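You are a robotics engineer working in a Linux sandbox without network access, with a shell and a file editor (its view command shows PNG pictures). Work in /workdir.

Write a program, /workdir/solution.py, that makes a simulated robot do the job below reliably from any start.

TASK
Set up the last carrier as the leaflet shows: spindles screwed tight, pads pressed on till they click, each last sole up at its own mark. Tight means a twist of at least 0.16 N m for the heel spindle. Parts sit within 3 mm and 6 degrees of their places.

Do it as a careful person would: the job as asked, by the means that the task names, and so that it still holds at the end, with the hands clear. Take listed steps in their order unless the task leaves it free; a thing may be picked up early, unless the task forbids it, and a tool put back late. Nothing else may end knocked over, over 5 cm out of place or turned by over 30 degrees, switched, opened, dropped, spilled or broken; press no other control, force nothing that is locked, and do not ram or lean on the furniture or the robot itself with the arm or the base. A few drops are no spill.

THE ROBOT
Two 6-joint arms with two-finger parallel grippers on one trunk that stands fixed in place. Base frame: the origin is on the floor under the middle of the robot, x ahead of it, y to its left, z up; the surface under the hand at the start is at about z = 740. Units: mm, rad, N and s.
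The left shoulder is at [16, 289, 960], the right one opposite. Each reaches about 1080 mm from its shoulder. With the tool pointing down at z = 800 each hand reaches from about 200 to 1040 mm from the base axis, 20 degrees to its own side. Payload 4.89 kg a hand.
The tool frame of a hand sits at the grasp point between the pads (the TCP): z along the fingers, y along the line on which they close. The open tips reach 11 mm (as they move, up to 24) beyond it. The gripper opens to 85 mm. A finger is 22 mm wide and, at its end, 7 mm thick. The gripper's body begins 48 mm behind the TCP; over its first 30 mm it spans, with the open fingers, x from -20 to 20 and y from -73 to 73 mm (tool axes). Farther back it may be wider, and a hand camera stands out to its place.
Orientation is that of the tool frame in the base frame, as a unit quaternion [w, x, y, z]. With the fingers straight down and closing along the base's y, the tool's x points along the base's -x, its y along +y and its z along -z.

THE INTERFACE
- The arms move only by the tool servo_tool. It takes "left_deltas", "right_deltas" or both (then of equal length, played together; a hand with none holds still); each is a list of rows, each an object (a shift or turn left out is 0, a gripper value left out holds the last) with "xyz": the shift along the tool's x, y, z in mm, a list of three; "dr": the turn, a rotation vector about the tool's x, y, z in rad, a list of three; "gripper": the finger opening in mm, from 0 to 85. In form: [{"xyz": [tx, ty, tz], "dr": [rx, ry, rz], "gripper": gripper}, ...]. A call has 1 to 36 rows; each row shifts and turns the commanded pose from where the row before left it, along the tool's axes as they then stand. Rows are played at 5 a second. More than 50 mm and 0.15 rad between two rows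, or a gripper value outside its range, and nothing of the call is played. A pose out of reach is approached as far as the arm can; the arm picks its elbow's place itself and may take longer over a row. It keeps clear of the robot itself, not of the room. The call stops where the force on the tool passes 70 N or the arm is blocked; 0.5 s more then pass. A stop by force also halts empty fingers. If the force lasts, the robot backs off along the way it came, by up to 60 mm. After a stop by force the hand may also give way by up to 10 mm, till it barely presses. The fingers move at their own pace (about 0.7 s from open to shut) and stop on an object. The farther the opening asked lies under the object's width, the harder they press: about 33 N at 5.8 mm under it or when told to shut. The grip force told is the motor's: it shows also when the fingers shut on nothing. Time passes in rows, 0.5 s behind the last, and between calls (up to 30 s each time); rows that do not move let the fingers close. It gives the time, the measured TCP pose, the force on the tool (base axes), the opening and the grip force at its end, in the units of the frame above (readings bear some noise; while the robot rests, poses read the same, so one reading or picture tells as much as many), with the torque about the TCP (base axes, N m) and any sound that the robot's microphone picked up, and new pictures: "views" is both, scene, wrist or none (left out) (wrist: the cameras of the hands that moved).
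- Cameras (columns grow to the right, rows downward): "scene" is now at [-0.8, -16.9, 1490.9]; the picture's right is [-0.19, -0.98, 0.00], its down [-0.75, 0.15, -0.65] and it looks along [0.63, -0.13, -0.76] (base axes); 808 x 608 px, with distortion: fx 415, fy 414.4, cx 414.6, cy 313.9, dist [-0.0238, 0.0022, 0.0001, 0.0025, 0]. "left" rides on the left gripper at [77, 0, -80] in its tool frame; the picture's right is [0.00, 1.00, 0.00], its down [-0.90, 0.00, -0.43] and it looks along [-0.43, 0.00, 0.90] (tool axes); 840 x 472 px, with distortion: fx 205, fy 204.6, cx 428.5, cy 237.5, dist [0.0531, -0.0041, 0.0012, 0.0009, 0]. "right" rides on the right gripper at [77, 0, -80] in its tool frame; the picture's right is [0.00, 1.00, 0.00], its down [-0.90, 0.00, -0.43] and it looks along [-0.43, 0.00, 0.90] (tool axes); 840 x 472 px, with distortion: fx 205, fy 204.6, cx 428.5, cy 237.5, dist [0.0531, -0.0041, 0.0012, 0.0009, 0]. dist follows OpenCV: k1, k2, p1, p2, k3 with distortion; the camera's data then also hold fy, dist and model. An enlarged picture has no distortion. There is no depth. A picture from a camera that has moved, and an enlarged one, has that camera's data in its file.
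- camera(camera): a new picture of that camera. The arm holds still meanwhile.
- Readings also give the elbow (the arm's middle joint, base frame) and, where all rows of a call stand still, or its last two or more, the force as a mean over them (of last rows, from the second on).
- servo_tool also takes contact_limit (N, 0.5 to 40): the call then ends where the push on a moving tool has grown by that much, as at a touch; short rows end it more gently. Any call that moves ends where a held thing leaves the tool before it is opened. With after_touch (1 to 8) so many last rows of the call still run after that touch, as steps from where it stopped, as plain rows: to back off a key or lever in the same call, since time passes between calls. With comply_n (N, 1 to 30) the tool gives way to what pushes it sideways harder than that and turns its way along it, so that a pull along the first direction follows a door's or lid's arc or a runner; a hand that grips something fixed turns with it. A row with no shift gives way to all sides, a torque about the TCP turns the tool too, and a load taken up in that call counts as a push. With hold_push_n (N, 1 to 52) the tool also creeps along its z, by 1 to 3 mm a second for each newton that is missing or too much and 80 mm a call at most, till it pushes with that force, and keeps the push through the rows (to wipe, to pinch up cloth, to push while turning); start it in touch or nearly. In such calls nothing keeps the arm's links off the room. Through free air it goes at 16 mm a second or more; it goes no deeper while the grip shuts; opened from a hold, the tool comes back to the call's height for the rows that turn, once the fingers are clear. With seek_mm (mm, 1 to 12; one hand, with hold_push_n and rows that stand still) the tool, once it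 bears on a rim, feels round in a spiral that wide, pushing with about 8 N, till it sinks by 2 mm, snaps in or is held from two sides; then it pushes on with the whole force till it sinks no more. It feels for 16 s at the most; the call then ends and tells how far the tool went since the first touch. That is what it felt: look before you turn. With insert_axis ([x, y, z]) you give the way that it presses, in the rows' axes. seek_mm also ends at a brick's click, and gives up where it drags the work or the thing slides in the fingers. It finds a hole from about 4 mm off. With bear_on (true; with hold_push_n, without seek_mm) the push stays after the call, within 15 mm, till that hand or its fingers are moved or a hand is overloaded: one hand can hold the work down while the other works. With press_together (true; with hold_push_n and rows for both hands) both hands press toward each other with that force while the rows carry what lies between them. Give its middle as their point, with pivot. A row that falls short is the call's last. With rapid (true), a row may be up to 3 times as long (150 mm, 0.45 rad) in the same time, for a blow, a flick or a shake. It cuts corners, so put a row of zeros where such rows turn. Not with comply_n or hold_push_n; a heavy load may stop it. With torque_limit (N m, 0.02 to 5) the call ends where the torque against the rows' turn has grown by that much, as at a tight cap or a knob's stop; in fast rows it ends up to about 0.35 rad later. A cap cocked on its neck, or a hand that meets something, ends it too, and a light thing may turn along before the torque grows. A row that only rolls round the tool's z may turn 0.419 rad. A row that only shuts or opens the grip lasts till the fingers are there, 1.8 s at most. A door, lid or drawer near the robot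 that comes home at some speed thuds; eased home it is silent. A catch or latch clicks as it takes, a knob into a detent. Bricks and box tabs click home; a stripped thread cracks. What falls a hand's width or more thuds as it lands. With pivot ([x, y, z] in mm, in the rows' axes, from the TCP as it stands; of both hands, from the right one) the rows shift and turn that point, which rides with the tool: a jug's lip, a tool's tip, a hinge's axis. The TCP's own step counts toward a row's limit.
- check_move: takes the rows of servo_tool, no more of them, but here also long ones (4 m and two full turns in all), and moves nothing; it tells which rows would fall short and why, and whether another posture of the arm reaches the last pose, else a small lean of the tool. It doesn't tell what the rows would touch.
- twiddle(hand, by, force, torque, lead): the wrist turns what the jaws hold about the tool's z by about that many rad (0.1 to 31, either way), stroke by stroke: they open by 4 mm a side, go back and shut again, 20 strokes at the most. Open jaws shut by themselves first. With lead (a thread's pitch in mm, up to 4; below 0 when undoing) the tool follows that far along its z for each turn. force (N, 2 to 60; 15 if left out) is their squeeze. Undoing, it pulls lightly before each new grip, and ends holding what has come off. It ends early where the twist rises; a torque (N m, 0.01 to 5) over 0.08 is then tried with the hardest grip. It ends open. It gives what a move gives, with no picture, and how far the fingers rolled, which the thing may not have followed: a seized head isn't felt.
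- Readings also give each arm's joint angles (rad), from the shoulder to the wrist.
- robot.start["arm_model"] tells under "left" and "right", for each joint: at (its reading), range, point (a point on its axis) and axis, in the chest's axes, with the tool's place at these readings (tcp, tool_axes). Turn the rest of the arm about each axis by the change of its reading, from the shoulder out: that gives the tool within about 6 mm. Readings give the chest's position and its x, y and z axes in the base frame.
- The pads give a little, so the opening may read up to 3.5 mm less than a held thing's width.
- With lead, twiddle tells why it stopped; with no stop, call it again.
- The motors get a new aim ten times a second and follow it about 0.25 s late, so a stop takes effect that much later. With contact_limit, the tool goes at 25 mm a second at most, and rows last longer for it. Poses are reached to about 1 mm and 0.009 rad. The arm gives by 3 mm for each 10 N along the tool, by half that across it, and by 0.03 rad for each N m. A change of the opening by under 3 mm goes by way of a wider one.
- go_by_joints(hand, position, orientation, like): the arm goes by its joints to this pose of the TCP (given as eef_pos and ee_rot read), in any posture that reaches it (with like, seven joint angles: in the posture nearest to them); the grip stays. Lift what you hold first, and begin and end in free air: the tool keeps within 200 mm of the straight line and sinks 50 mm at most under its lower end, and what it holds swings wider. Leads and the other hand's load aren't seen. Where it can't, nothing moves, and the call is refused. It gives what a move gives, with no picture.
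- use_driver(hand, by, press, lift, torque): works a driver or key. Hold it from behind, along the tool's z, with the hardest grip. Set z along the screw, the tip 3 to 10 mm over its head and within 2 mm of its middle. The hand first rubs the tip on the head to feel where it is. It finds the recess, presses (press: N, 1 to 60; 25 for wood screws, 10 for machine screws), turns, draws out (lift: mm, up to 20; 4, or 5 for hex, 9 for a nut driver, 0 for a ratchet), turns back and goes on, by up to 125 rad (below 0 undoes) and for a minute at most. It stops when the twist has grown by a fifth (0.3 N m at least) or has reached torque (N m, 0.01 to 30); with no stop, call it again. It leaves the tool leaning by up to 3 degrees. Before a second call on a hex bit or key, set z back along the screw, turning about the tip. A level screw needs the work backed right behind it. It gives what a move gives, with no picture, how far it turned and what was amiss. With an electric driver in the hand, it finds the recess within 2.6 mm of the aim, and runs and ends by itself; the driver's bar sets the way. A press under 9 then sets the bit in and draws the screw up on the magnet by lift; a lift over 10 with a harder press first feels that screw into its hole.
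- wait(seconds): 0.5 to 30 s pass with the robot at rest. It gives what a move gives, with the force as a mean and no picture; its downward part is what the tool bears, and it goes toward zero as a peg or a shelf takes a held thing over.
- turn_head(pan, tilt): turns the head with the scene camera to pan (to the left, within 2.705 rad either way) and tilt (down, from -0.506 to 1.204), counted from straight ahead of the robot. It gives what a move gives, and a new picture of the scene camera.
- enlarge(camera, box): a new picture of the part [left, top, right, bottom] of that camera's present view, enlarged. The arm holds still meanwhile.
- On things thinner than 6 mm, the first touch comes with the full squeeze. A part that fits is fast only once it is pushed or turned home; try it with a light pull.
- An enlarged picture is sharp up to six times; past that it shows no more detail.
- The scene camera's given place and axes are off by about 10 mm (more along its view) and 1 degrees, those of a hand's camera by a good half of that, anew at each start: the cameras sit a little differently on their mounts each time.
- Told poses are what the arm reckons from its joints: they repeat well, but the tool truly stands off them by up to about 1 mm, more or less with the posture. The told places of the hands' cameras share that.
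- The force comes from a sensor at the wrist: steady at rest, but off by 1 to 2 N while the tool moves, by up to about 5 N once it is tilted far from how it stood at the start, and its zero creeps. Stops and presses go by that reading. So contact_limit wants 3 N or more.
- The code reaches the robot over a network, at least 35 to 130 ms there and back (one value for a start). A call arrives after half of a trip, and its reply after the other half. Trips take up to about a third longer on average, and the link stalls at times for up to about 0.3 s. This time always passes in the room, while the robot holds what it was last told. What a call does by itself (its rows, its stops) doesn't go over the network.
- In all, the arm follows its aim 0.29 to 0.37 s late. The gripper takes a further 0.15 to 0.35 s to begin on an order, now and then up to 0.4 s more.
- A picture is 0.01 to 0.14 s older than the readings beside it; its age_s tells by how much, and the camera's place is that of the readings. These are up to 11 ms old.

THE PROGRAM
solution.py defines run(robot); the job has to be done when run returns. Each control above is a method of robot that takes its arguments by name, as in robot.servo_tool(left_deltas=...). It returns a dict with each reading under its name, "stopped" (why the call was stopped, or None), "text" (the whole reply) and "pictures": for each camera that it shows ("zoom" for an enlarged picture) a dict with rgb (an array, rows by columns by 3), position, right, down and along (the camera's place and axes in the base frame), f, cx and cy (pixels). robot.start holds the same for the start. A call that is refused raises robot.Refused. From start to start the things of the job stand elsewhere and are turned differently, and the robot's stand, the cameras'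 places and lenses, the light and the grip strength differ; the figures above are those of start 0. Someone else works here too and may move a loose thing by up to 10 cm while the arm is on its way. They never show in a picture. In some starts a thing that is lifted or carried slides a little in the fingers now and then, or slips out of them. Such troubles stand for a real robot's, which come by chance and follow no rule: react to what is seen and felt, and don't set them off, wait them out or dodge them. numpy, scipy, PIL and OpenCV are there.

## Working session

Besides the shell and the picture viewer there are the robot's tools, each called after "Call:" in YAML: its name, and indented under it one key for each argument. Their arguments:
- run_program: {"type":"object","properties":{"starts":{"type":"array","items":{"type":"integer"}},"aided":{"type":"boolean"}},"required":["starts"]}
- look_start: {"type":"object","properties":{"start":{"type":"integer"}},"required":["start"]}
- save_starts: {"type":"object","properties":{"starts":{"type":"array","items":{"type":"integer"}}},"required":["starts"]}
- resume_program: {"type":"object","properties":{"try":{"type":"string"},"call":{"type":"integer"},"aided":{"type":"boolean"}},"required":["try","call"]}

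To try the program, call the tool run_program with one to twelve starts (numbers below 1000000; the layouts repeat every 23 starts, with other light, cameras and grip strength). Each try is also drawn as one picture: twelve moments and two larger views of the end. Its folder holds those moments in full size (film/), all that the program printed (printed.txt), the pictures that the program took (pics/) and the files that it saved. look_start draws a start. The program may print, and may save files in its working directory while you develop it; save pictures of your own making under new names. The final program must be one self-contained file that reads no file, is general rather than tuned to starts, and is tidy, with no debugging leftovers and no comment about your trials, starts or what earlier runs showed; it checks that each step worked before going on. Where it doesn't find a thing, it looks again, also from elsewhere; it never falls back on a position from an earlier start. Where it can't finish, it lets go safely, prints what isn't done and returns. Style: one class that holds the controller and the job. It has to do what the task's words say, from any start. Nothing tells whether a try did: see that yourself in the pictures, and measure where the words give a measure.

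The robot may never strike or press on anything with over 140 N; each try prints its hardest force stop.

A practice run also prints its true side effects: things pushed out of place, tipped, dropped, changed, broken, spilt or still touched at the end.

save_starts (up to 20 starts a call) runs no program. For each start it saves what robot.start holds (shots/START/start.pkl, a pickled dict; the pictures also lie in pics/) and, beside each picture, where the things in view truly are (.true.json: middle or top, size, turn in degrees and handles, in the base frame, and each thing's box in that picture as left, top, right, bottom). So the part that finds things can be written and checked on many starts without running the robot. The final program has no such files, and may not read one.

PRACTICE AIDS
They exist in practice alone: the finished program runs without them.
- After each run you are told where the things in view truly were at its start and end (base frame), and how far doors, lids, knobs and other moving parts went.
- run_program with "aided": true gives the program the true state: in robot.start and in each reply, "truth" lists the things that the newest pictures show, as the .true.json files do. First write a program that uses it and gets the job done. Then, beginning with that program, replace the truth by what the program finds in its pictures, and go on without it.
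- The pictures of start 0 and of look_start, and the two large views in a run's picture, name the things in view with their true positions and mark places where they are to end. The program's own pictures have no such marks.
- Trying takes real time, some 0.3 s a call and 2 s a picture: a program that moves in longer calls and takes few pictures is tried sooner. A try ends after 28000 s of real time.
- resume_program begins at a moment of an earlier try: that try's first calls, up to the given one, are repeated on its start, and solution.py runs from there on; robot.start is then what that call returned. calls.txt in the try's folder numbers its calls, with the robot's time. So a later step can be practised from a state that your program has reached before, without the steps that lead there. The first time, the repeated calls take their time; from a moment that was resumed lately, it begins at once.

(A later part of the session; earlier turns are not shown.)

```bash
cd /workdir; ls; wc -l src/*.py dev/*.py; cat build.sh; cat src/p0_head.py
```

```text
__pycache__
build.sh
dev
job.py
k0.py
layout.py
mont.py
pics
runs
shots
solution.py
src
start0
   282 src/p0_head.py
   246 src/p1_motion.py
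   159 src/p2_vision.py
   119 src/p3_fit.py
   140 src/p4_survey.py
   372 src/p5_parts.py
   199 src/p6_lasts.py
     3 src/p9_end.py
    10 dev/a1.py
    19 dev/a10.py
    36 dev/a11.py
    27 dev/a2.py
    32 dev/a3.py
    25 dev/a4.py
    25 dev/a5.py
     9 dev/a6.py
    22 dev/a7.py
    16 dev/a8.py
     8 dev/a9.py
    28 dev/an.py
    11 dev/b1.py
    11 dev/b2.py
    15 dev/b3.py
    14 dev/b4.py
    23 dev/b5.py
    32 dev/cal.py
    25 dev/d1.py
    14 dev/d2.py
    21 dev/e1.py
    23 dev/e2.py
    22 dev/e3.py
    17 dev/e4.py
    72 dev/e5.py
    28 dev/e6.py
    67 dev/fitlast.py
   114 dev/lib.py
     3 dev/s2.py
     7 dev/t0.py
     9 dev/t1.py
    11 dev/t2.py
    11 dev/t3.py
    49 dev/u.py
    10 dev/v1.py
     9 dev/v2.py
    39 dev/v3.py
     8 dev/v4.py
    33 dev/v5.py
    34 dev/wrap.py
  2509 total
#!/bin/bash
cd /workdir; cat src/p*.py > job.py
if [ -n "$1" ]; then cat job.py dev/wrap.py "$@" > solution.py; else cp job.py solution.py; fi
python3 -m py_compile solution.py && wc -l solution.py
"""Sets up the last carrier: spindles, posts, pads, lot tag and lasts, in the leaflet's order.

Lengths are in mm, angles in rad, poses are 4 x 4 matrices. The work frame is the plate as it
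was first found: x along the row of marks, y from the spindles to the posts, z up from its top.
"""
import itertools
from types import SimpleNamespace as Record

import cv2
import numpy as np
from scipy.interpolate import CubicSpline, PchipInterpolator
from scipy.optimize import least_squares
from scipy.spatial import KDTree
from scipy.spatial.distance import cdist
from scipy.spatial.transform import Rotation

EX, EY, UP = np.eye(3)
HANDS = ('left', 'right')
OTHER = {'left': 'right', 'right': 'left'}
SIDE = {'left': 1, 'right': -1}
STILL = {'xyz': [0, 0, 0]}

# The right arm; the left one is its mirror image.
ARM_ROOT = np.array([60., -420., 960.])
UPPER_ARM, FOREARM, ARM_OFFSET, WRIST, HAND = 425., 392., 134., 100., 242.
TOOL_AT_ZERO = np.array([[-1., 0, 0], [0, 0, 1], [0, 1, 0]])
JOINT_LOW = np.array([-2.8, -1.5, 0.2, -1.05, 0.3, -3.0])
JOINT_HIGH = np.array([2.8, 1.8, 2.68, 4.6, 2.85, 3.0])

# The carrier.
PLATE_LEVEL = 761.
PLATE_HALF = np.array([205., 107.5])
MAT, TABLE = -12., -21.
MAT_EDGES = np.array([[-470., -222.], [470., 130.]])
BENCH = np.array([[-520., -270.], [520., 170.]])
COLUMNS = (-156., -52., 52., 156.)
SPINDLE_ROW, POST_ROW, MARK_ROW = -52.5, 78.5, -90.
HOLES = np.array([[x, y, 0.] for y in (SPINDLE_ROW, POST_ROW) for x in COLUMNS])
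SLOT, SLOT_TOP = np.array([0., -100., 0.]), 16.
RACK_TOP, HOLDER_TOP = 8., 2.

# Colours as hue, its range and the least saturation.
TINTS = {'red': (3, 10, 0.42), 'orange': (19, 5, 0.55), 'yellow': (51, 11.5, 0.3), 'blue': (213, 16, 0.23)}

# The small parts. profile: (radius, height) over the seat; share: the least part of its picture that
# has its colour; stub: how far it reaches under the seat; depth: how far it goes in; stored: the
# seat's height at the start; pinch: the height at which it is gripped, and how far beyond the TCP.
KINDS = {
    'spindle': Record(profile=[(12.3, 0), (14, 2), (14, 26), (12.3, 28), (5.4, 28), (5.4, 69), (3.7, 72)],
                      colour='yellow', share=0.12, stub=10., depth=10., stored=RACK_TOP,
                      pinch=(16., 14.), width=28., opening=42.),
    'post': Record(profile=[(10, 0), (10, 63), (4, 63), (4, 69.5), (2.7, 71)],
                   colour=None, stub=11., depth=11., stored=RACK_TOP, pinch=(43., 6.), width=20., opening=36.),
    'pad': Record(profile=[(15, 0), (15, 11.8), (10, 14.2), (4, 15.8)],
                  colour='red', share=0.7, stub=0., depth=8., stored=MAT, pinch=(8., 18.), width=30., opening=44.),
    'tag': Record(profile=[(1, 0), (1, 34)], section=(20, 2), colour='orange', share=0.35,
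                  stub=12., depth=12., stored=HOLDER_TOP, pinch=(22., 12.), width=4., opening=22.),
    'hole': Record(profile=[(5.4, -0.1), (5.4, 0)], colour=None),
    'slot': Record(profile=[(1, 0), (1, SLOT_TOP)], section=(25, 7), colour=None)}
LEANS = (0, 0.12, -0.12, 0.25, -0.25, 0.4, -0.4, 0.55, -0.55, 0.7, -0.7, 0.85, -0.85)
AROUND = np.arange(24) * np.pi / 12
PITCH = 1.5

# Sections of the larger right last, x from heel to toe and z from sole to thimble: x, z of sole
# and crest, y of sole and crest, and the half widths at the shares of the height in LAST_LEVELS.
LAST_LEVELS = np.array([0, .1, .28, .5, .72, .9, 1])
LAST_SECTIONS = np.array([
    [-114.5, -26.5, -14.4, -1.4, -1.8, 3.8, 5.2, 7.4, 6.3, 2.4, 1.0, 0.3],
    [-112.5, -35.9, -2.8, -1.7, -1.9, 7.5, 9.1, 11.5, 11.1, 8.0, 4.3, 0.3],
    [-107.5, -46.1, 15.4, -1.4, -1.9, 14.1, 17.0, 19.2, 17.8, 12.9, 7.0, 0.3],
    [-98.5, -48.1, 36.5, -0.5, -1.6, 21.7, 24.1, 23.0, 19.0, 14.0, 8.7, 4.7],
    [-84.5, -48.7, 44.9, -0.3, -1.7, 24.7, 27.4, 26.9, 20.7, 14.9, 11.4, 8.5],
    [-66.5, -46.9, 48.6, -0.1, -0.9, 25.8, 28.4, 28.4, 23.2, 16.7, 12.0, 9.6],
    [-48.5, -43.7, 50.2, 0.0, 0.6, 25.8, 28.4, 28.8, 24.2, 18.0, 13.2, 10.0],
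    [-30.5, -41.3, 48.9, 0.1, 2.3, 26.3, 29.4, 29.5, 25.0, 18.5, 13.9, 9.8],
    [-12.5, -42.2, 35.8, 0.1, 3.6, 28.1, 31.6, 31.4, 27.6, 19.4, 13.1, 9.5],
    [5.5, -45.1, 16.1, 0.0, 4.3, 32.8, 35.7, 35.9, 31.4, 22.2, 15.2, 9.5],
    [23.5, -48.1, 1.9, -0.1, 4.1, 37.3, 39.5, 40.2, 36.1, 27.2, 18.8, 12.1],
    [41.5, -46.1, -3.2, 0.4, 4.8, 38.6, 41.8, 41.3, 39.0, 32.1, 24.2, 15.8],
    [61.5, -37.1, -3.5, 2.3, 6.4, 37.0, 39.1, 39.0, 37.1, 33.1, 27.4, 20.6],
    [81.5, -24.7, -0.1, 4.5, 8.0, 33.3, 34.7, 34.8, 33.4, 31.2, 28.4, 23.5],
    [99.5, -13.5, 5.1, 6.5, 9.0, 29.4, 30.7, 30.5, 29.5, 27.9, 26.5, 23.7],
    [110.5, -4.3, 6.9, 7.9, 9.5, 27.2, 27.2, 26.7, 25.9, 24.8, 22.9, 20.8],
    [114.5, 0.2, 3.1, 8.5, 9.7, 19.9, 19.9, 19.9, 19.5, 18.8, 18.0, 17.4]])
LAST_SCALE = {'blue': np.ones(3), 'yellow': np.array([223 / 229, 84 / 85, 1])}
THIMBLE = np.array([-71., 0.6, 49.])
BALANCE, LAST_SEAT, SOLE_OPENING = -15., 28., 76.
LYING_HEIGHT, LYING_PITCH, LYING_ROLL = 30.4, 0.112, 0.21


def unit(v):
    return np.asarray(v, float) / np.linalg.norm(v)


def rot(v):
    return cv2.Rodrigues(np.array(v, float))[0]


def rotvec(R):
    return Rotation.from_matrix(R[:3, :3]).as_rotvec()


def pose(R=None, p=(0, 0, 0)):
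    T = np.eye(4)
    T[:3, :3] = np.eye(3) if R is None else R
    T[:3, 3] = p
    return T


def twist(x):
    """The pose that shifts by x[:3] and turns by the rotation vector x[3:]."""
    return pose(rot(x[3:6]), x[:3])


def inv(T):
    return pose(T[:3, :3].T, -T[:3, :3].T @ T[:3, 3])


def apply(T, points):
    return np.asarray(points, float) @ T[:3, :3].T + T[:3, 3]


def shifted(T, by):
    return pose(T[:3, :3], T[:3, 3] + by)


def heading(v):
    return np.arctan2(v[1], v[0])


def level(angle):
    return np.array([np.cos(angle), np.sin(angle), 0.])


def downward(p, yaw, lean=0.):
    """A tool pointing down whose camera looks toward yaw; lean tips the fingers that way."""
    return pose(rot(yaw * UP) @ rot((np.pi - lean) * EY), p)


def finger_reach(opening):
    """How far the finger tips stand beyond the TCP."""
    return min(24., np.sqrt(57 ** 2 - max(0, opening / 2 - 5) ** 2) - 32)


def hand_boxes(opening):
    """The hand as boxes (low corner, high corner) in the tool frame."""
    g, e = opening / 2, finger_reach(opening)
    finger = np.array([[[-11, g, e - 8], [11, g + 8, e]], [[-12, g, e - 38], [12, g + 15, e - 8]],
                       [[-20, g + 4, -48], [20, g + 36, e - 38]],
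                       [[-20, g / 2 + 6, -48], [20, g + 6, e / 2 - 46]]])
    body = [[[-20, -73, -78], [20, 73, -48]], [[-58, -45, -120], [40, 45, -74]],
            [[-50, -50, -300], [50, 50, -120]], [[38, -18, -112], [97, 18, -62]]]
    return np.concatenate([finger, np.sort(finger * [1, -1, 1], axis=1), body])


def corners(boxes):
    picks = np.array(list(itertools.product((0, 1), repeat=3)))
    return np.asarray(boxes, float)[:, picks, [0, 1, 2]].reshape(-1, 3)


def outside(points, low, high):
    """How far points lie beyond a rectangle in x or y; below 0 inside it."""
    points = np.asarray(points)[..., :2]
    return np.maximum(low - points, points - high).max(-1)


def cheapest(options):
    return min(options, key=lambda option: option[0], default=(np.inf, None, None))


def block(half_x, half_y, low, high, step=6.):
    """Points that fill an upright block."""
    spans = ((-half_x, half_x), (-half_y, half_y), (low, high))
    axes = [np.linspace(a, b, int((b - a) / step) + 2) for a, b in spans]
    return np.stack(np.meshgrid(*axes), -1).reshape(-1, 3)


def lathe(profile, section=None):
    """Rings of points on a turned part, or on a block with these half sizes."""
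    if section is None:
        loop = np.array([level(angle)[:2] for angle in np.arange(48) * np.pi / 24])
    else:
        turns = np.array([[1, -1], [1, 1], [-1, 1], [-1, -1], [1, -1]]) * section
        loop = np.concatenate([np.linspace(a, b, int(np.abs(b - a).max() / 3) + 1, endpoint=False)
                               for a, b in zip(turns, turns[1:])])
    steps = [np.linspace(a, b, int(np.abs(np.subtract(b, a)).max() / 4) + 1, endpoint=False)
             for a, b in zip(profile, profile[1:])]
    return np.array([np.c_[r * loop, np.full(len(loop), z)] for r, z in np.vstack(steps + [profile[-1]])])


def last_rings(scale):
    """Rings of points on a last, from heel to toe."""
    count, levels = len(LAST_SECTIONS), len(LAST_LEVELS)
    along = np.linspace(0, count - 1, 4 * count - 3)
    x = PchipInterpolator(np.arange(count), LAST_SECTIONS[:, 0])(along)[:, None]
    table = CubicSpline(np.arange(count), LAST_SECTIONS[:, 1:], bc_type='natural')(along)
    spread = CubicSpline(np.arange(levels), np.eye(levels), bc_type='natural')(np.arange(2 * levels - 1) / 2)
    share = spread @ LAST_LEVELS
    z = table[:, :1] + (table[:, 1:2] - table[:, :1]) * share
    y = table[:, 2:3] + (table[:, 3:4] - table[:, 2:3]) * share
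    one, two = (np.stack([x + 0 * z, y + s * table[:, 4:] @ spread.T, z], -1) for s in (1, -1))
    crest = np.linspace(one[:, -1], two[:, -1], 5, axis=1)[:, 1:-1]
    sole = np.linspace(two[:, 0], one[:, 0], 10, axis=1)[:, 1:-1]
    return np.concatenate([one, crest, two[:, ::-1], sole], 1) * scale


def edges_of(rings):
    """The edges of the surface through the rings, each with the normals of its two faces."""
    caps = [np.broadcast_to(ring.mean(0), (1,) + ring.shape) for ring in (rings[0], rings[-1])]
    here = np.concatenate([caps[0], rings, caps[1]])
    ahead = np.roll(here, -1, 1)
    normals = np.cross(ahead[:-1] - here[1:], ahead[1:] - here[:-1])
    normals *= np.sign((normals * (here[1:] - rings.mean((0, 1)))).sum())
    normals /= np.linalg.norm(normals, axis=2, keepdims=True)
    around = here[1:-1], ahead[1:-1], normals[:-1], normals[1:], here[2:]
    along = here[:-1], here[1:], np.roll(normals, 1, 1), normals, ahead[1:]
    a, b, one, two, beyond = (np.concatenate([x, y]).reshape(-1, 3) for x, y in zip(around, along))
    sharp = (one * two).sum(1) < np.where(np.maximum(one[:, 2], two[:, 2]) > 0.999, 0.9, 0.5)
    keep = ~sharp | ((one * (beyond - a)).sum(1) < 0)
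    return Record(at=(a + b)[keep] / 2, run=(b - a)[keep], one=one[keep], two=two[keep], sharp=sharp[keep])


def new_part(kind, T, colour=None, foot=None):
    if kind == 'last':
        size = LAST_SCALE[colour] * [1, 1 if foot == 'R' else -1, 1]
        rings = last_rings(size)
        part = Record(colour=colour, share=0.45, foot=foot, thimble=THIMBLE * size,
                      stub=25., depth=44., width=56., opening=85.)
    else:
        part = Record(**vars(KINDS[kind]))
        rings = lathe(part.profile, getattr(part, 'section', None))
    vars(part).update(kind=kind, pose=T, rings=rings, edges=edges_of(rings), placed=False, lost=False,
                      middle=(rings.min((0, 1)) + rings.max((0, 1))) / 2)
    return part


def lying(p, yaw, side):
    """A last on the mat with its toe toward yaw and its thimble to the left (1) or right (-1)."""
    R = rot(yaw * UP) @ rot(-LYING_PITCH * EY) @ rot(-side * (np.pi / 2 + LYING_ROLL) * EX)
    return pose(R, [p[0], p[1], MAT + LYING_HEIGHT])


def project(view, points):
    local = apply(inv(view.pose), points)
    return view.centre + view.f * local[..., :2] / np.maximum(local[..., 2:], 1.)


def on_plane(view, pixels, z):
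    """Where the rays through these pixels meet the height z."""
    flat = (np.asarray(pixels, float) - view.centre) / view.f
    rays = np.concatenate([flat, np.ones_like(flat[..., :1])], -1) @ view.pose[:3, :3].T
    return view.pose[:3, 3] + rays * (z - view.pose[2, 3]) / np.minimum(rays[..., 2:], -1e-3)


def sample(image, pixels):
    """The image at a grid of pixels; NaN outside it."""
    pixels = np.clip(pixels, -10, 9999).astype(np.float32)
    return cv2.remap(image, pixels[..., 0], pixels[..., 1], cv2.INTER_LINEAR, borderValue=(np.nan,) * 3)


def tint(rgb, colour):
    """How surely each pixel has that colour, from 0 to 1."""
    hue, spread, least = TINTS[colour]
    hsv = cv2.cvtColor(np.nan_to_num(rgb).astype(np.float32).reshape(-1, 1, 3), cv2.COLOR_RGB2HSV)
    h, s, v = np.moveaxis(hsv.reshape(rgb.shape), -1, 0)
    fits = np.minimum((spread - np.abs((h - hue + 180) % 360 - 180)) / 4, (s - least) / 0.12)
    return np.clip(np.minimum(fits, (v - 25) / 15) + 0.5, 0, 1)


def grid(low, high, step, z=0.):
    x, y = np.meshgrid(np.arange(low[0], high[0] + 1e-6, step), np.arange(low[1], high[1] + 1e-6, step))
    return np.stack([x, y, np.full_like(x, z, float)], -1)


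def blobs(mask, least=1):
    """The connected parts of a mask, the largest first."""
    count, labels, stats, centres = cv2.connectedComponentsWithStats(mask.astype(np.uint8))
    found = [Record(index=i, labels=labels, area=stats[i, 4], box=stats[i, :4], centre=centres[i])
             for i in range(1, count) if stats[i, 4] >= least]
    return sorted(found, key=lambda blob: -blob.area)
```

```bash
cd /workdir; cat src/p1_motion.py
```

```text
class LastCarrierJob:
    """The controller of both arms and the job."""

    def __init__(self, robot):
        self.robot = robot
        self.state = dict(robot.start)
        self.lenses = dict(robot.start['pictures'])
        self.frame = {name: pose(p=PLATE_LEVEL * UP) for name in self.lenses}
        self.mount = {hand: inv(self.frame[hand] @ self.tcp(hand)) @ self.told_pose(self.lenses[hand])
                      for hand in HANDS}
        self.mount_error = {name: np.eye(4) for name in self.lenses}
        self.gains = {name: np.ones(3, np.float32) for name in self.lenses}
        self.load = {hand: None for hand in HANDS}
        self.plate = None
        self.parts = [new_part(kind, np.eye(4)) for kind in ('pad', 'spindle', 'post') * 4 + ('tag',)]
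        self.parts += [new_part('last', np.eye(4), colour, 'R') for colour in LAST_SCALE for _ in 'LR']
        for part in self.parts:
            part.lost = True
        self.fixtures = []
        self.sounds = ''

    # ---------------------------------------------------------------- readings and kinematics

    def call(self, control, **arguments):
        reply = getattr(self.robot, control)(**arguments)
        self.state.update(reply)
        self.sounds += reply['text']
        return reply

    def tcp(self, hand):
        w, x, y, z = self.state[hand + '_ee_rot']
        told = pose(Rotation.from_quat([x, y, z, w]).as_matrix(), self.state[hand + '_eef_pos'])
        return inv(self.frame[hand]) @ told

    def opening(self, hand):
        return self.state[hand + '_opening']

    def root(self, hand):
        return apply(inv(self.frame[hand]), ARM_ROOT * [1, -SIDE[hand], 1])

    def joints(self, hand, T, margin=0.):
        """The joint angles of a tool pose, or None unless they are within range by the margin."""
        mirror = np.diag([1., -SIDE[hand], 1, 1])
        T = mirror @ self.frame[hand] @ T @ mirror
        x, y, z = T[:3, 3] - HAND * T[:3, 2] - ARM_ROOT
        radius = np.hypot(x, y)
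        if radius < ARM_OFFSET + 10:
            return None
        swing = np.arctan2(y, x) - np.arcsin(ARM_OFFSET / radius)
        R = rot(-swing * UP) @ T[:3, :3] @ TOOL_AT_ZERO.T
        pitch = np.arctan2(-R[0, 1], -R[2, 1])
        out, rise = np.sqrt(radius ** 2 - ARM_OFFSET ** 2) - WRIST * np.cos(pitch), z + WRIST * np.sin(pitch)
        bend = (out ** 2 + rise ** 2 - UPPER_ARM ** 2 - FOREARM ** 2) / (2 * UPPER_ARM * FOREARM)
        if abs(bend) > 1:
            return None
        elbow = np.arccos(bend)
        shoulder = np.arctan2(out, rise) - np.arctan2(FOREARM * np.sin(elbow), UPPER_ARM + FOREARM * bend)
        q = np.array([swing, shoulder, elbow, (shoulder + elbow - pitch + 1.3) % (2 * np.pi) - 1.3,
                      np.arccos(np.clip(R[1, 1], -1, 1)), np.arctan2(-R[1, 0], R[1, 2])])
        return q if (q > JOINT_LOW + margin).all() and (q < JOINT_HIGH - margin).all() else None

    def arm(self, hand, q):
        """The tool pose at these joint angles, and the arm as a chain of points."""
        pitch, swing = q[1] + q[2] - q[3], rot(q[0] * UP)
        R = swing @ rot(pitch * EY) @ rot(-q[4] * EX) @ rot(q[5] * EY) @ TOOL_AT_ZERO
        elbow = UPPER_ARM * rot(q[1] * EY)[:, 2]
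        wrist = elbow + FOREARM * rot((q[1] + q[2]) * EY)[:, 2]
        aside = ARM_OFFSET * EY
        chain = np.array([aside, elbow + aside, elbow, wrist, wrist + aside,
                          wrist + aside + WRIST * rot(pitch * EY)[:, 0]]) @ swing.T + ARM_ROOT
        mirror = np.diag([1., -SIDE[hand], 1, 1])
        into = inv(self.frame[hand]) @ mirror
        tool = into @ pose(R, chain[-1] + HAND * R[:, 2]) @ mirror
        chain = np.vstack([apply(into, chain), apply(tool, -110 * UP)])
        return tool, np.linspace(chain[:-1], chain[1:], 8).reshape(-1, 3)

    def reachable(self, hand, *poses, margin=0.02):
        return all(self.joints(hand, T, margin) is not None for T in poses)

    # ---------------------------------------------------------------- clearance

    def resting(self, *without):
        """The parts that are known to be on the bench."""
        return [part for part in self.parts
                if not part.lost and not any(part is other for other in (*without, *self.load.values()))]

    def floor(self, points):
        """The height of the plate, the mat or the table under the points."""
        on_plate = outside(apply(inv(self.plate), points), -PLATE_HALF, PLATE_HALF) < 2
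        return np.where(on_plate, 0, np.where(outside(points, *MAT_EDGES) < 2, MAT, TABLE))

    def obstacles(self, *without):
        """Points on everything known to stand on the bench."""
        if self.plate is None:
            return np.zeros((0, 3))
        loose = [apply(part.pose, part.rings.reshape(-1, 3)[::3]) for part in self.resting(*without)]
        rim = block(*PLATE_HALF, 0, 0, 10)
        rim = rim[(np.abs(rim[:, :2]) > PLATE_HALF - 1).any(1)]
        slot = block(25, 7, 0, SLOT_TOP) + SLOT
        leaflet = block(220, 0, 0, 260, 18)
        leaflet[:, 1] = 180 + 0.3 * leaflet[:, 2]
        return np.concatenate(loose + self.fixtures + [apply(self.plate, rim), apply(self.plate, slot), leaflet])

    def clearance(self, poses, boxes, points):
        """The least distance between boxes that ride with the tool and the points; 30 at the most."""
        least, tips = 30., corners(boxes)
        for T in poses:
            hull = apply(T, tips)
            near = points[((points > hull.min(0) - least) & (points < hull.max(0) + least)).all(1)]
            if len(near):
                local = apply(inv(T), near)[:, None]
                beyond = np.maximum(boxes[:, 0] - local, local - boxes[:, 1])
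                gaps = np.linalg.norm(beyond.clip(0), axis=2) + beyond.max(2).clip(None, 0)
                least = min(least, gaps.min())
        return least

    def headroom(self, T, boxes):
        """How far the boxes' lowest corner is above the floor."""
        hull = apply(T, corners(boxes))
        return (hull[:, 2] - self.floor(hull)).min()

    def swept_boxes(self, hand, opening):
        boxes = hand_boxes(opening)
        if self.load[hand] is None:
            return boxes
        pieces = np.array_split(apply(self.load[hand].in_hand, self.load[hand].rings), 4)
        return np.concatenate([boxes, [[piece.min((0, 1)), piece.max((0, 1))] for piece in pieces]])

    # ---------------------------------------------------------------- motion

    def servo(self, hand, rows, **limits):
        """Plays rows, as many calls as it takes, up to the first stop."""
        for first in range(0, len(rows), 36):
            reply = self.call('servo_tool', **{hand + '_deltas': rows[first:first + 36]}, **limits)
            if reply['stopped']:
                break
        return reply

    @staticmethod
    def rows(poses, step, turn):
        """Rows along straight lines through the poses."""
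        rows = []
        for A, B in zip(poses, poses[1:]):
            shift, spin = B[:3, 3] - A[:3, 3], rotvec(inv(A) @ B)
            count = max(1, int(np.ceil(max(np.linalg.norm(shift) / step, np.linalg.norm(spin) / turn))))
            for i in range(count):
                axes = A[:3, :3] @ rot(spin * i / count)
                rows.append({'xyz': (shift @ axes / count).tolist(), 'dr': (spin / count).tolist()})
        return rows

    def move(self, hand, *poses, step=45., turn=0.14, grip=None):
        """Goes through free air along straight lines, and comes to rest."""
        rows = self.rows((self.tcp(hand),) + poses, step, turn) + [STILL, STILL]
        if grip is not None:
            rows[0]['gripper'] = grip
        reply = self.servo(hand, rows)
        if reply['stopped']:
            raise RuntimeError(f'the {hand} arm was stopped: {reply["stopped"]}')
        if np.linalg.norm(self.tcp(hand)[:3, 3] - poses[-1][:3, 3]) > 12:
            raise RuntimeError(f'the {hand} arm did not get to its goal')

    def feel(self, hand, goal, force, step=5.):
        """Goes straight toward the goal and tells whether a touch ended the way."""
        reply = self.servo(hand, self.rows((self.tcp(hand), goal), step, 0.05), contact_limit=force)
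        if reply['stopped'] and 'as much as was asked' not in reply['stopped']:
            raise RuntimeError(f'the {hand} arm was stopped: {reply["stopped"]}')
        return bool(reply['stopped'])

    def fingers(self, hand, opening):
        self.servo(hand, [{'gripper': float(np.clip(opening, 0, 85))}, STILL])
        return self.opening(hand)

    def raised(self, hand, T, height):
        """The pose lifted to that height, drawn toward the shoulder as far as the reach needs."""
        T = shifted(T, max(0, height - T[2, 3]) * UP)
        inward = unit((self.root(hand) - T[:3, 3]) * [1, 1, 0])
        for pull in range(0, 200, 10):
            if self.reachable(hand, shifted(T, pull * inward), margin=0):
                return shifted(T, pull * inward)
        return None

    def swing(self, hand, A, B, step, turn):
        """Poses on the way from A to B along which every joint turns evenly."""
        start, end = self.joints(hand, A, -0.05), self.joints(hand, B, -0.05)
        dense = [self.arm(hand, q)[0] for q in np.linspace(start, end, 81)]
        cost = np.cumsum([0] + [max(np.linalg.norm(b[:3, 3] - a[:3, 3]) / step,
                                    np.linalg.norm(rotvec(inv(a) @ b)) / turn) + 1e-6
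                                for a, b in zip(dense, dense[1:])])
        shares = np.interp(np.linspace(0, cost[-1], int(cost[-1] * 1.05) + 2), cost, np.linspace(0, 1, 81))
        return dense, [self.arm(hand, start + (end - start) * share)[0] for share in shares[1:]]

    def travel(self, hand, goal, grip=None, step=45., turn=0.14):
        """Takes the hand to a pose in free air, as low as the things on the bench allow."""
        start, points = self.tcp(hand), self.obstacles()
        boxes = self.swept_boxes(hand, max(self.opening(hand), grip or 0))
        ends = [shifted(T, rise * UP) for T in (start, goal) for rise in range(0, 100, 10)]
        wanted = min(15, self.clearance(ends, boxes, points) - 1.5)
        if self.plate is not None:
            wanted = min(wanted, *(self.headroom(T, boxes) - 1 for T in (start, goal)))
        if not self.reachable(hand, goal, margin=-0.05):
            raise RuntimeError(f'the {hand} arm cannot reach its goal')
        for height in min(start[2, 3], goal[2, 3]) + np.arange(0, 400, 25):
            A, B = self.raised(hand, start, height), self.raised(hand, goal, height)
            if A is None or B is None:
                continue
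            dense, way = self.swing(hand, A, B, step, turn)
            for T, end in ((A, start), (B, goal)):
                dense += [shifted(end, share * (T - end)[:3, 3]) for share in np.linspace(0, 1, 12)]
            if self.plate is None or (min(self.headroom(T, boxes) for T in dense) >= wanted
                                      and self.clearance(dense, boxes, points) >= wanted):
                up, down = ([] if np.allclose(T, end, atol=0.5) else [T] for T, end in ((A, start), (goal, B)))
                return self.move(hand, *up, *way, *down, step=step, turn=turn, grip=grip)
        raise RuntimeError(f'no free way for the {hand} arm')

    def rise(self, hand, by, step=30.):
        """Lifts the hand straight up, as far as that or its reach."""
        T = self.tcp(hand)
        heights = [height for height in np.linspace(0, by, 9) if self.reachable(hand, shifted(T, height * UP), margin=-0.05)]
        self.move(hand, shifted(T, max(heights, default=0) * UP), step=step)

    def strain(self, hand, *poses, other=None):
        """How awkward these poses are for the arm; infinite if out of reach or too near the other arm."""
        joints = [self.joints(hand, T, 0.04) for T in poses]
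        if any(q is None for q in joints):
            return np.inf
        beside = self.joints(OTHER[hand], self.parking_pose(OTHER[hand]) if other is None else other)
        if beside is None or cdist(self.arm(hand, joints[0])[1], self.arm(OTHER[hand], beside)[1]).min() < 140:
            return np.inf
        margin = np.minimum(joints - JOINT_LOW, JOINT_HIGH - joints).min()
        return max(0, 0.35 - margin) + 0.01 * np.abs(joints[0] - self.joints(hand, self.tcp(hand), -9)).sum()

    def parking_pose(self, hand):
        """A pose out to the arm's own side, away from the bench."""
        for swing in SIDE[hand] * np.array([0.5, 1., 1.5, 2.]):
            spot = ARM_ROOT * [1, -SIDE[hand], 1] + 370 * level(swing) + 160 * UP
            T = inv(self.frame[hand]) @ downward(spot, swing)
            if self.plate is None or outside(T[:3, 3], *BENCH) > 150:
                break
        return T

    def parked(self, hand):
        return np.linalg.norm((self.tcp(hand) - self.parking_pose(hand))[:3, 3]) < 10

    def park(self, hand):
        if not self.parked(hand):
            self.travel(hand, self.parking_pose(hand))
```

```bash
cd /workdir; cat src/p2_vision.py src/p3_fit.py
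```

```text
    # ---------------------------------------------------------------- pictures

    @staticmethod
    def told_pose(picture):
        u, _, v = np.linalg.svd(np.array([picture['right'], picture['down'], picture['along']]).T)
        return pose(u @ v, picture['position'])

    def camera_pose(self, camera):
        if camera == 'scene':
            return inv(self.frame[camera]) @ self.told_pose(self.lenses[camera]) @ self.mount_error[camera]
        return self.tcp(camera) @ self.mount[camera] @ self.mount_error[camera]

    def look(self, camera, point=None, span=None):
        """An enlarged picture that spans so many mm around the point, or the whole view."""
        lens = self.lenses[camera]
        size = np.array(lens['rgb'].shape[1::-1], float)
        middle, half = size / 2, size / 2 - 1
        if point is not None:
            local = apply(inv(self.camera_pose(camera)), point)
            local[2] = max(local[2], 0.4 * np.linalg.norm(local))
            flat = local[:2] / local[2]
            bulge = 1 + lens['dist'][0] * (flat @ flat) + lens['dist'][1] * (flat @ flat) ** 2
            half = half * np.clip(lens['f'] * span / local[2] / size[0], 1 / 6, 1)
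            middle = np.clip(lens['f'] * flat * bulge + [lens['cx'], lens['cy']], half, size - half)
        box = [int(round(edge)) for edge in np.r_[middle - half, middle + half]]
        picture = self.call('enlarge', camera=camera, box=box)['pictures']['zoom']
        view = Record(camera=camera, told=self.told_pose(picture), f=picture['f'], raw=picture['rgb'],
                      centre=np.array([picture['cx'], picture['cy']]),
                      hands={hand: (self.frame[hand] @ self.tcp(hand), self.opening(hand)) for hand in HANDS})
        return self.develop(view)

    def develop(self, view):
        """Gives a view its pose and its colours by the camera's present calibration."""
        view.pose = inv(self.frame[view.camera]) @ view.told @ self.mount_error[view.camera]
        view.screens = [(inv(view.pose) @ inv(self.frame[view.camera]) @ T, hand_boxes(opening))
                        for T, opening in view.hands.values()]
        view.rgb = cv2.GaussianBlur(view.raw.astype(np.float32), (0, 0), 0.7) * self.gains[view.camera]
        return view

    # ---------------------------------------------------------------- the plate

    @staticmethod
    def dark_spots(view, low, high, step):
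        """Round dark spots of about a hole's size on the plate's level."""
        ground = grid(low, high, step)
        grey = sample(view.rgb.max(2), project(view, ground))
        unseen = cv2.dilate(np.isnan(grey).astype(np.uint8), np.ones((5, 5))) > 0
        grey = np.nan_to_num(grey)
        around = cv2.morphologyEx(grey, cv2.MORPH_CLOSE, np.ones((int(20 / step) | 1,) * 2, np.uint8))
        spots = []
        for blob in blobs(grey < 0.72 * around, 35 / step ** 2):
            x, y, w, h = blob.box
            if max(w, h) * step < 19 and blob.area > 0.6 * w * h and not unseen[y:y + h, x:x + w].any():
                spots.append([*(low[:2] + blob.centre * step), 0])
        return np.array(spots).reshape(-1, 3)

    def find_holes(self, view):
        """Matches the plate's pattern of holes; gives the plate's pose and (hole, pixel) pairs."""
        height, width = view.rgb.shape[:2]
        seen = on_plane(view, grid((0, 0), (width, height), 20)[..., :2].reshape(-1, 2), 0)
        low, high = (np.clip(end, view.pose[:3, 3] - 1200, view.pose[:3, 3] + 1200)
                     for end in (seen.min(0), seen.max(0)))
        spots = self.dark_spots(view, low, high, 1.)
        found, pattern = spots @ [1, 1j, 0], HOLES @ [1, 1j, 0]
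        marks = (np.array(COLUMNS)[:, None] + [-21, 0, 21] + 1j * (MARK_ROW + np.array([0, 11.5, 0]))).ravel()
        best = None
        for (a, b), first in itertools.product(itertools.permutations(found, 2), (0, 1, 2, 4, 5, 6)):
            factor = (b - a) / (pattern[first + 1] - pattern[first])
            if not 0.85 < abs(factor) < 1.15:
                continue
            gaps = np.abs((a + factor * (pattern - pattern[first]))[:, None] - found)
            hits = np.flatnonzero(gaps.min(1) < 7)
            if len(hits) < 5:
                continue
            nearest = gaps.argmin(1)[hits]
            factor, origin = np.polyfit(pattern[hits], found[nearest], 1)
            at = origin + factor * np.r_[marks, SLOT @ [1, 1j, 0] + np.array([-8, 0, 8])]
            colour = sample(view.rgb, project(view, np.c_[at.real, at.imag, 0 * at.real])[None])[0]
            bright = colour.max(1) + 1
            vivid = np.ptp(colour[:-3], axis=1) > 0.35 * bright[:-3]
            if vivid.sum() < 4 or np.median(bright[-3:]) > 0.55 * np.median(bright[:-3][vivid]):
                continue
            score = len(hits) + vivid.sum() / 2 - np.abs(origin + factor * pattern[hits] - found[nearest]).mean()
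            if best is None or score > best.score:
                eye = view.pose[:3, 3]
                centre = eye + ([origin.real, origin.imag, 0] - eye) / abs(factor)
                best = Record(score=score, plate=pose(rot(np.angle(factor) * UP), centre),
                              pairs=list(zip(HOLES[hits], project(view, spots[nearest]))))
        return best

    def plate_views(self):
        """Views in which to look for the plate, the cheapest first."""
        pan, tilt = self.state['head pan, tilt']
        for hand in HANDS:
            self.move(hand, shifted(self.tcp(hand), max(10, 360 - self.tcp(hand)[2, 3]) * UP))
            self.park(hand)
        for turn in (0, 0.5, -0.5, 1.1, -1.1):
            if turn:
                self.lenses['scene'] = self.call('turn_head', pan=pan + turn, tilt=tilt)['pictures']['scene']
            eye = self.camera_pose('scene')
            yield self.look('scene', apply(eye, 1000 * UP), 1300)
            if not turn:
                yield from (self.look(hand) for hand in HANDS)

    def find_plate(self):
        match = next(filter(None, map(self.find_holes, self.plate_views())), None)
        if match is None:
            raise RuntimeError('the carrier plate was not found')
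        self.frame = {name: frame @ match.plate for name, frame in self.frame.items()}
        self.plate = np.eye(4)

    def calibrate(self, hand):
        """Fits this hand's camera mount and its arm's reckoning of the plate to views of the holes."""
        self.park(OTHER[hand])
        toward = -self.root(hand) * [1, 1, 0]
        distance, ahead = np.linalg.norm(toward), heading(toward)
        spot = -unit(toward) * max(40, distance - 780)
        sights, views = [], []
        for height, yaw, lean in ((230, 1.3, 0), (230, 0, 0.4), (230, -1.3, 0), (230, -2.6, -0.3),
                                  (300, -0.7, 0), (300, 0, 0), (300, 0.7, -0.2), (280, 2.4, 0.2)):
            T = downward(spot + height * UP, ahead + yaw, lean)
            if len(views) == 4 or not self.reachable(hand, T):
                continue
            self.travel(hand, T)
            view = self.look(hand, 10 * EY, 800)
            match = self.find_holes(view)
            if match and np.linalg.norm(match.plate[:2, 3]) < 50:
                views.append(view)
                sights += [(view, hole, pixel) for hole, pixel in match.pairs]
        if len(views) < 3:
            raise RuntimeError(f'the {hand} camera does not see the plate')

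        def plate_of(x):
            return pose(rot(x[9] * UP), x[6:9])

        def misfit(x):
            errors = [project(Record(pose=view.pose @ twist(x), f=view.f, centre=view.centre),
                              apply(plate_of(x), hole)) - pixel for view, hole, pixel in sights]
            height = self.frame[hand][2, 3] + x[8] - PLATE_LEVEL
            return np.r_[np.ravel(errors), x[:3] / 30, x[3:6] * 15, height / 3]

        x = least_squares(misfit, np.zeros(10), loss='soft_l1', f_scale=0.5).x
        if np.percentile(np.abs(misfit(x)), 85) > 1:
            raise RuntimeError(f'the {hand} views of the plate do not agree')
        self.frame[hand] = self.frame[hand] @ plate_of(x)
        self.mount_error[hand] = twist(x)
        self.balance(hand, views)
        self.park(hand)
        return [self.develop(view) for view in views]

    def balance(self, camera, views):
        """Takes the camera's colour cast from the bare metal of the plate."""
        metal = grid((-190, -35), (190, 60), 10)
        colours = np.concatenate([sample(view.raw.astype(np.float32), project(self.develop(view), metal))
                                  for view in views]).reshape(-1, 3)
        colours = colours[(colours.max(1) < 245) & (colours.min(1) > 50)]
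        if len(colours) > 50:
            self.gains[camera] = np.median(colours.mean(1, keepdims=True) / colours, 0).astype(np.float32)


    # ---------------------------------------------------------------- matching parts to pictures

    @staticmethod
    def in_sight(view, points):
        """Which points lie within the view and behind neither hand."""
        pixels, local = project(view, points), apply(inv(view.pose), points)
        free = (local[:, 2] > 20) & (pixels > 3).all(1) & (pixels < np.array(view.rgb.shape[1::-1]) - 4).all(1)
        for tool, boxes in view.screens:
            start, eye = apply(inv(tool), local)[:, None, None], inv(tool)[:3, 3]
            shares = (boxes[:8] + [[-0.5], [0.5]] - start) / (eye - start + 1e-9)
            free &= ~(shares.min(2).max(2).clip(0) < shares.max(2).min(2).clip(None, 1)).any(1)
        return free

    @staticmethod
    def contour(part, T, view):
        """The part's edges as the view shows them: points, directions across them and lengths."""
        edges = part.edges
        ray = apply(inv(T), view.pose[:3, 3]) - edges.at
        one, two = ((ray * normal).sum(1) > 0 for normal in (edges.one, edges.two))
        keep = (one != two) | (one & edges.sharp & (part.kind != 'last'))
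        ray = ray[keep] / np.linalg.norm(ray[keep], axis=1, keepdims=True)
        outward, run = (edges.one + edges.two)[keep], edges.run[keep]
        across = np.where(edges.sharp[keep, None], np.cross(run, ray), np.cross(np.cross(ray, outward), ray))
        across *= np.sign((across * outward).sum(1, keepdims=True))
        across /= np.linalg.norm(across, axis=1, keepdims=True) + 1e-9
        return Record(at=apply(T, edges.at[keep]), across=across @ T[:3, :3].T, outer=(one != two)[keep],
                      length=np.abs((run * np.cross(across, ray)).sum(1)))

    @staticmethod
    def contrast(part, edge, inner, outer):
        """How much the colours on the two sides of each edge point look like the part's edge."""
        step = np.linalg.norm(inner - outer, axis=-1) / (np.linalg.norm(inner + outer, axis=-1) / 2 + 30)
        if part.kind in ('pad', 'last'):
            inside, outside = tint(inner, part.colour), tint(outer, part.colour)
            step *= np.where(edge.outer[:, None], (inside - outside).clip(0), inside * outside)
        return np.nan_to_num(step)

    def fit(self, part, views, slack, reach=6., axes=None):
        """Draws the part onto its edges in the views and gives the share of them that is seen.

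        slack tells how far it may shift along and turn about the axes, reach how far to search.
        """
        pivot = pose(p=apply(part.pose, part.middle)) if axes is None else axes
        start, x, stiffness = inv(pivot) @ part.pose, np.zeros(6), np.diag(1 / np.square(slack))
        for span in np.geomspace(reach, 1.2, 9):
            normal, pull, seen, total = stiffness.copy(), -stiffness @ x, 0., 1e-6
            for view in views:
                edge = self.contour(part, part.pose, view)
                length = edge.length * self.in_sight(view, edge.at)
                pixel = np.linalg.norm(pivot[:3, 3] - view.pose[:3, 3]) / view.f
                offsets, gap = np.linspace(-1, 1, 25) * (span + pixel), max(0.6, 1.3 * pixel, span / 6)
                sides = [sample(view.rgb, project(view, edge.at[:, None] + (offsets + side)[:, None]
                                                  * edge.across[:, None])) for side in (-gap, gap)]
                strength = self.contrast(part, edge, *sides)
                peak = (strength * np.exp(-0.5 * (offsets / offsets[-1]) ** 2)).argmax(1)
                top = strength[np.arange(len(peak)), peak]
                ridge = (strength - 0.7 * top[:, None]).clip(1e-9) * (np.abs(offsets - offsets[peak, None]) <= gap)
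                miss = (ridge * offsets).sum(1) / ridge.sum(1)
                found = length * np.minimum(top / 0.1, 1) ** 2 * (peak % 24 > 0)
                weight = found / (1 + (2.5 * miss / offsets[-1]) ** 2) ** 2 / (0.3 + pixel) ** 2 / 5
                across = edge.across @ pivot[:3, :3]
                slopes = np.c_[across, np.cross(apply(inv(pivot), edge.at) - x[:3], across)]
                normal += slopes.T @ (slopes * weight[:, None])
                pull += slopes.T @ (weight * miss)
                seen += found[np.abs(miss) < 0.5 + pixel].sum()
                total += max(length.sum(), 0.4 * edge.length.sum())
            x += np.linalg.solve(normal, pull)
            part.pose = pivot @ twist(x) @ start
        return seen / total

    def has_colour(self, part, view):
        if not part.colour:
            return True
        hull = cv2.convexHull(project(view, apply(part.pose, part.rings.reshape(-1, 3))).astype(np.int32))
        inside = cv2.fillConvexPoly(np.zeros(view.rgb.shape[:2], np.uint8), hull, 1) > 0
        return inside.any() and tint(view.rgb[inside], part.colour).mean() > part.share

    def scan(self, part, view, rests, step):
        """Poses, the likeliest first, at which the view may show the part in one of its ways of resting."""
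        hits, tile = [], 20 * step
        shifts = grid((-tile / 2,) * 2, (tile / 2 - step,) * 2, step).reshape(-1, 3)
        near = cv2.blur(tint(view.rgb, part.colour), (25, 25)) if part.colour else None
        for spot in grid(BENCH[0] + tile / 2, BENCH[1] + tile / 2, tile).reshape(-1, 3):
            around = spot + shifts + apply(rests[0], part.middle)[2] * UP
            visible = self.in_sight(view, around)
            if part.colour:
                visible &= sample(near, project(view, around)[None])[0] > part.share / 3
            for rest in rests if visible.any() else ():
                T = shifted(rest, spot - apply(rest, part.middle) * [1, 1, 0])
                edge = self.contour(part, T, view)
                points = edge.at[:, None] + shifts[visible]
                length = edge.length * self.in_sight(view, edge.at + shifts[visible].mean(0))

                def score(direction):
                    sides = (sample(view.rgb, project(view, points + side * direction[:, None]))
                             for side in (-0.8 * step, 0.8 * step))
                    return length @ np.minimum(self.contrast(part, edge, *sides) / 0.2, 1) / edge.length.sum()

                scores = score(edge.across) - score(np.cross(edge.across, unit(view.pose[:3, 3] - T[:3, 3])))
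                hits += [(scores[i], shifted(T, shifts[visible][i])) for i in np.flatnonzero(scores > 0.2)]
        return [T for _, T in sorted(hits, key=lambda hit: -hit[0])]

    @staticmethod
    def ink(views, points):
        """How much of its outline's rectangle the letter in a patch of points fills; an R beats an L."""
        shares = []
        for view in views:
            grey = sample(view.rgb.max(2), project(view, points))
            if np.isnan(grey).any():
                continue
            for blob in blobs(grey < np.percentile(grey, (2, 70)).mean(), 60):
                x, y, w, h = blob.box
                sides = cv2.minAreaRect(np.argwhere(blob.labels == blob.index).astype(np.float32))[1]
                if (min(x, y) > 0 and x + w < grey.shape[1] and y + h < grey.shape[0]
                        and 21 < max(sides) < 55 and min(sides) > 0.42 * max(sides)):
                    shares.append(blob.area / (sides[0] + 1) / (sides[1] + 1))
                    break
        return np.median(shares) if shares else None
```

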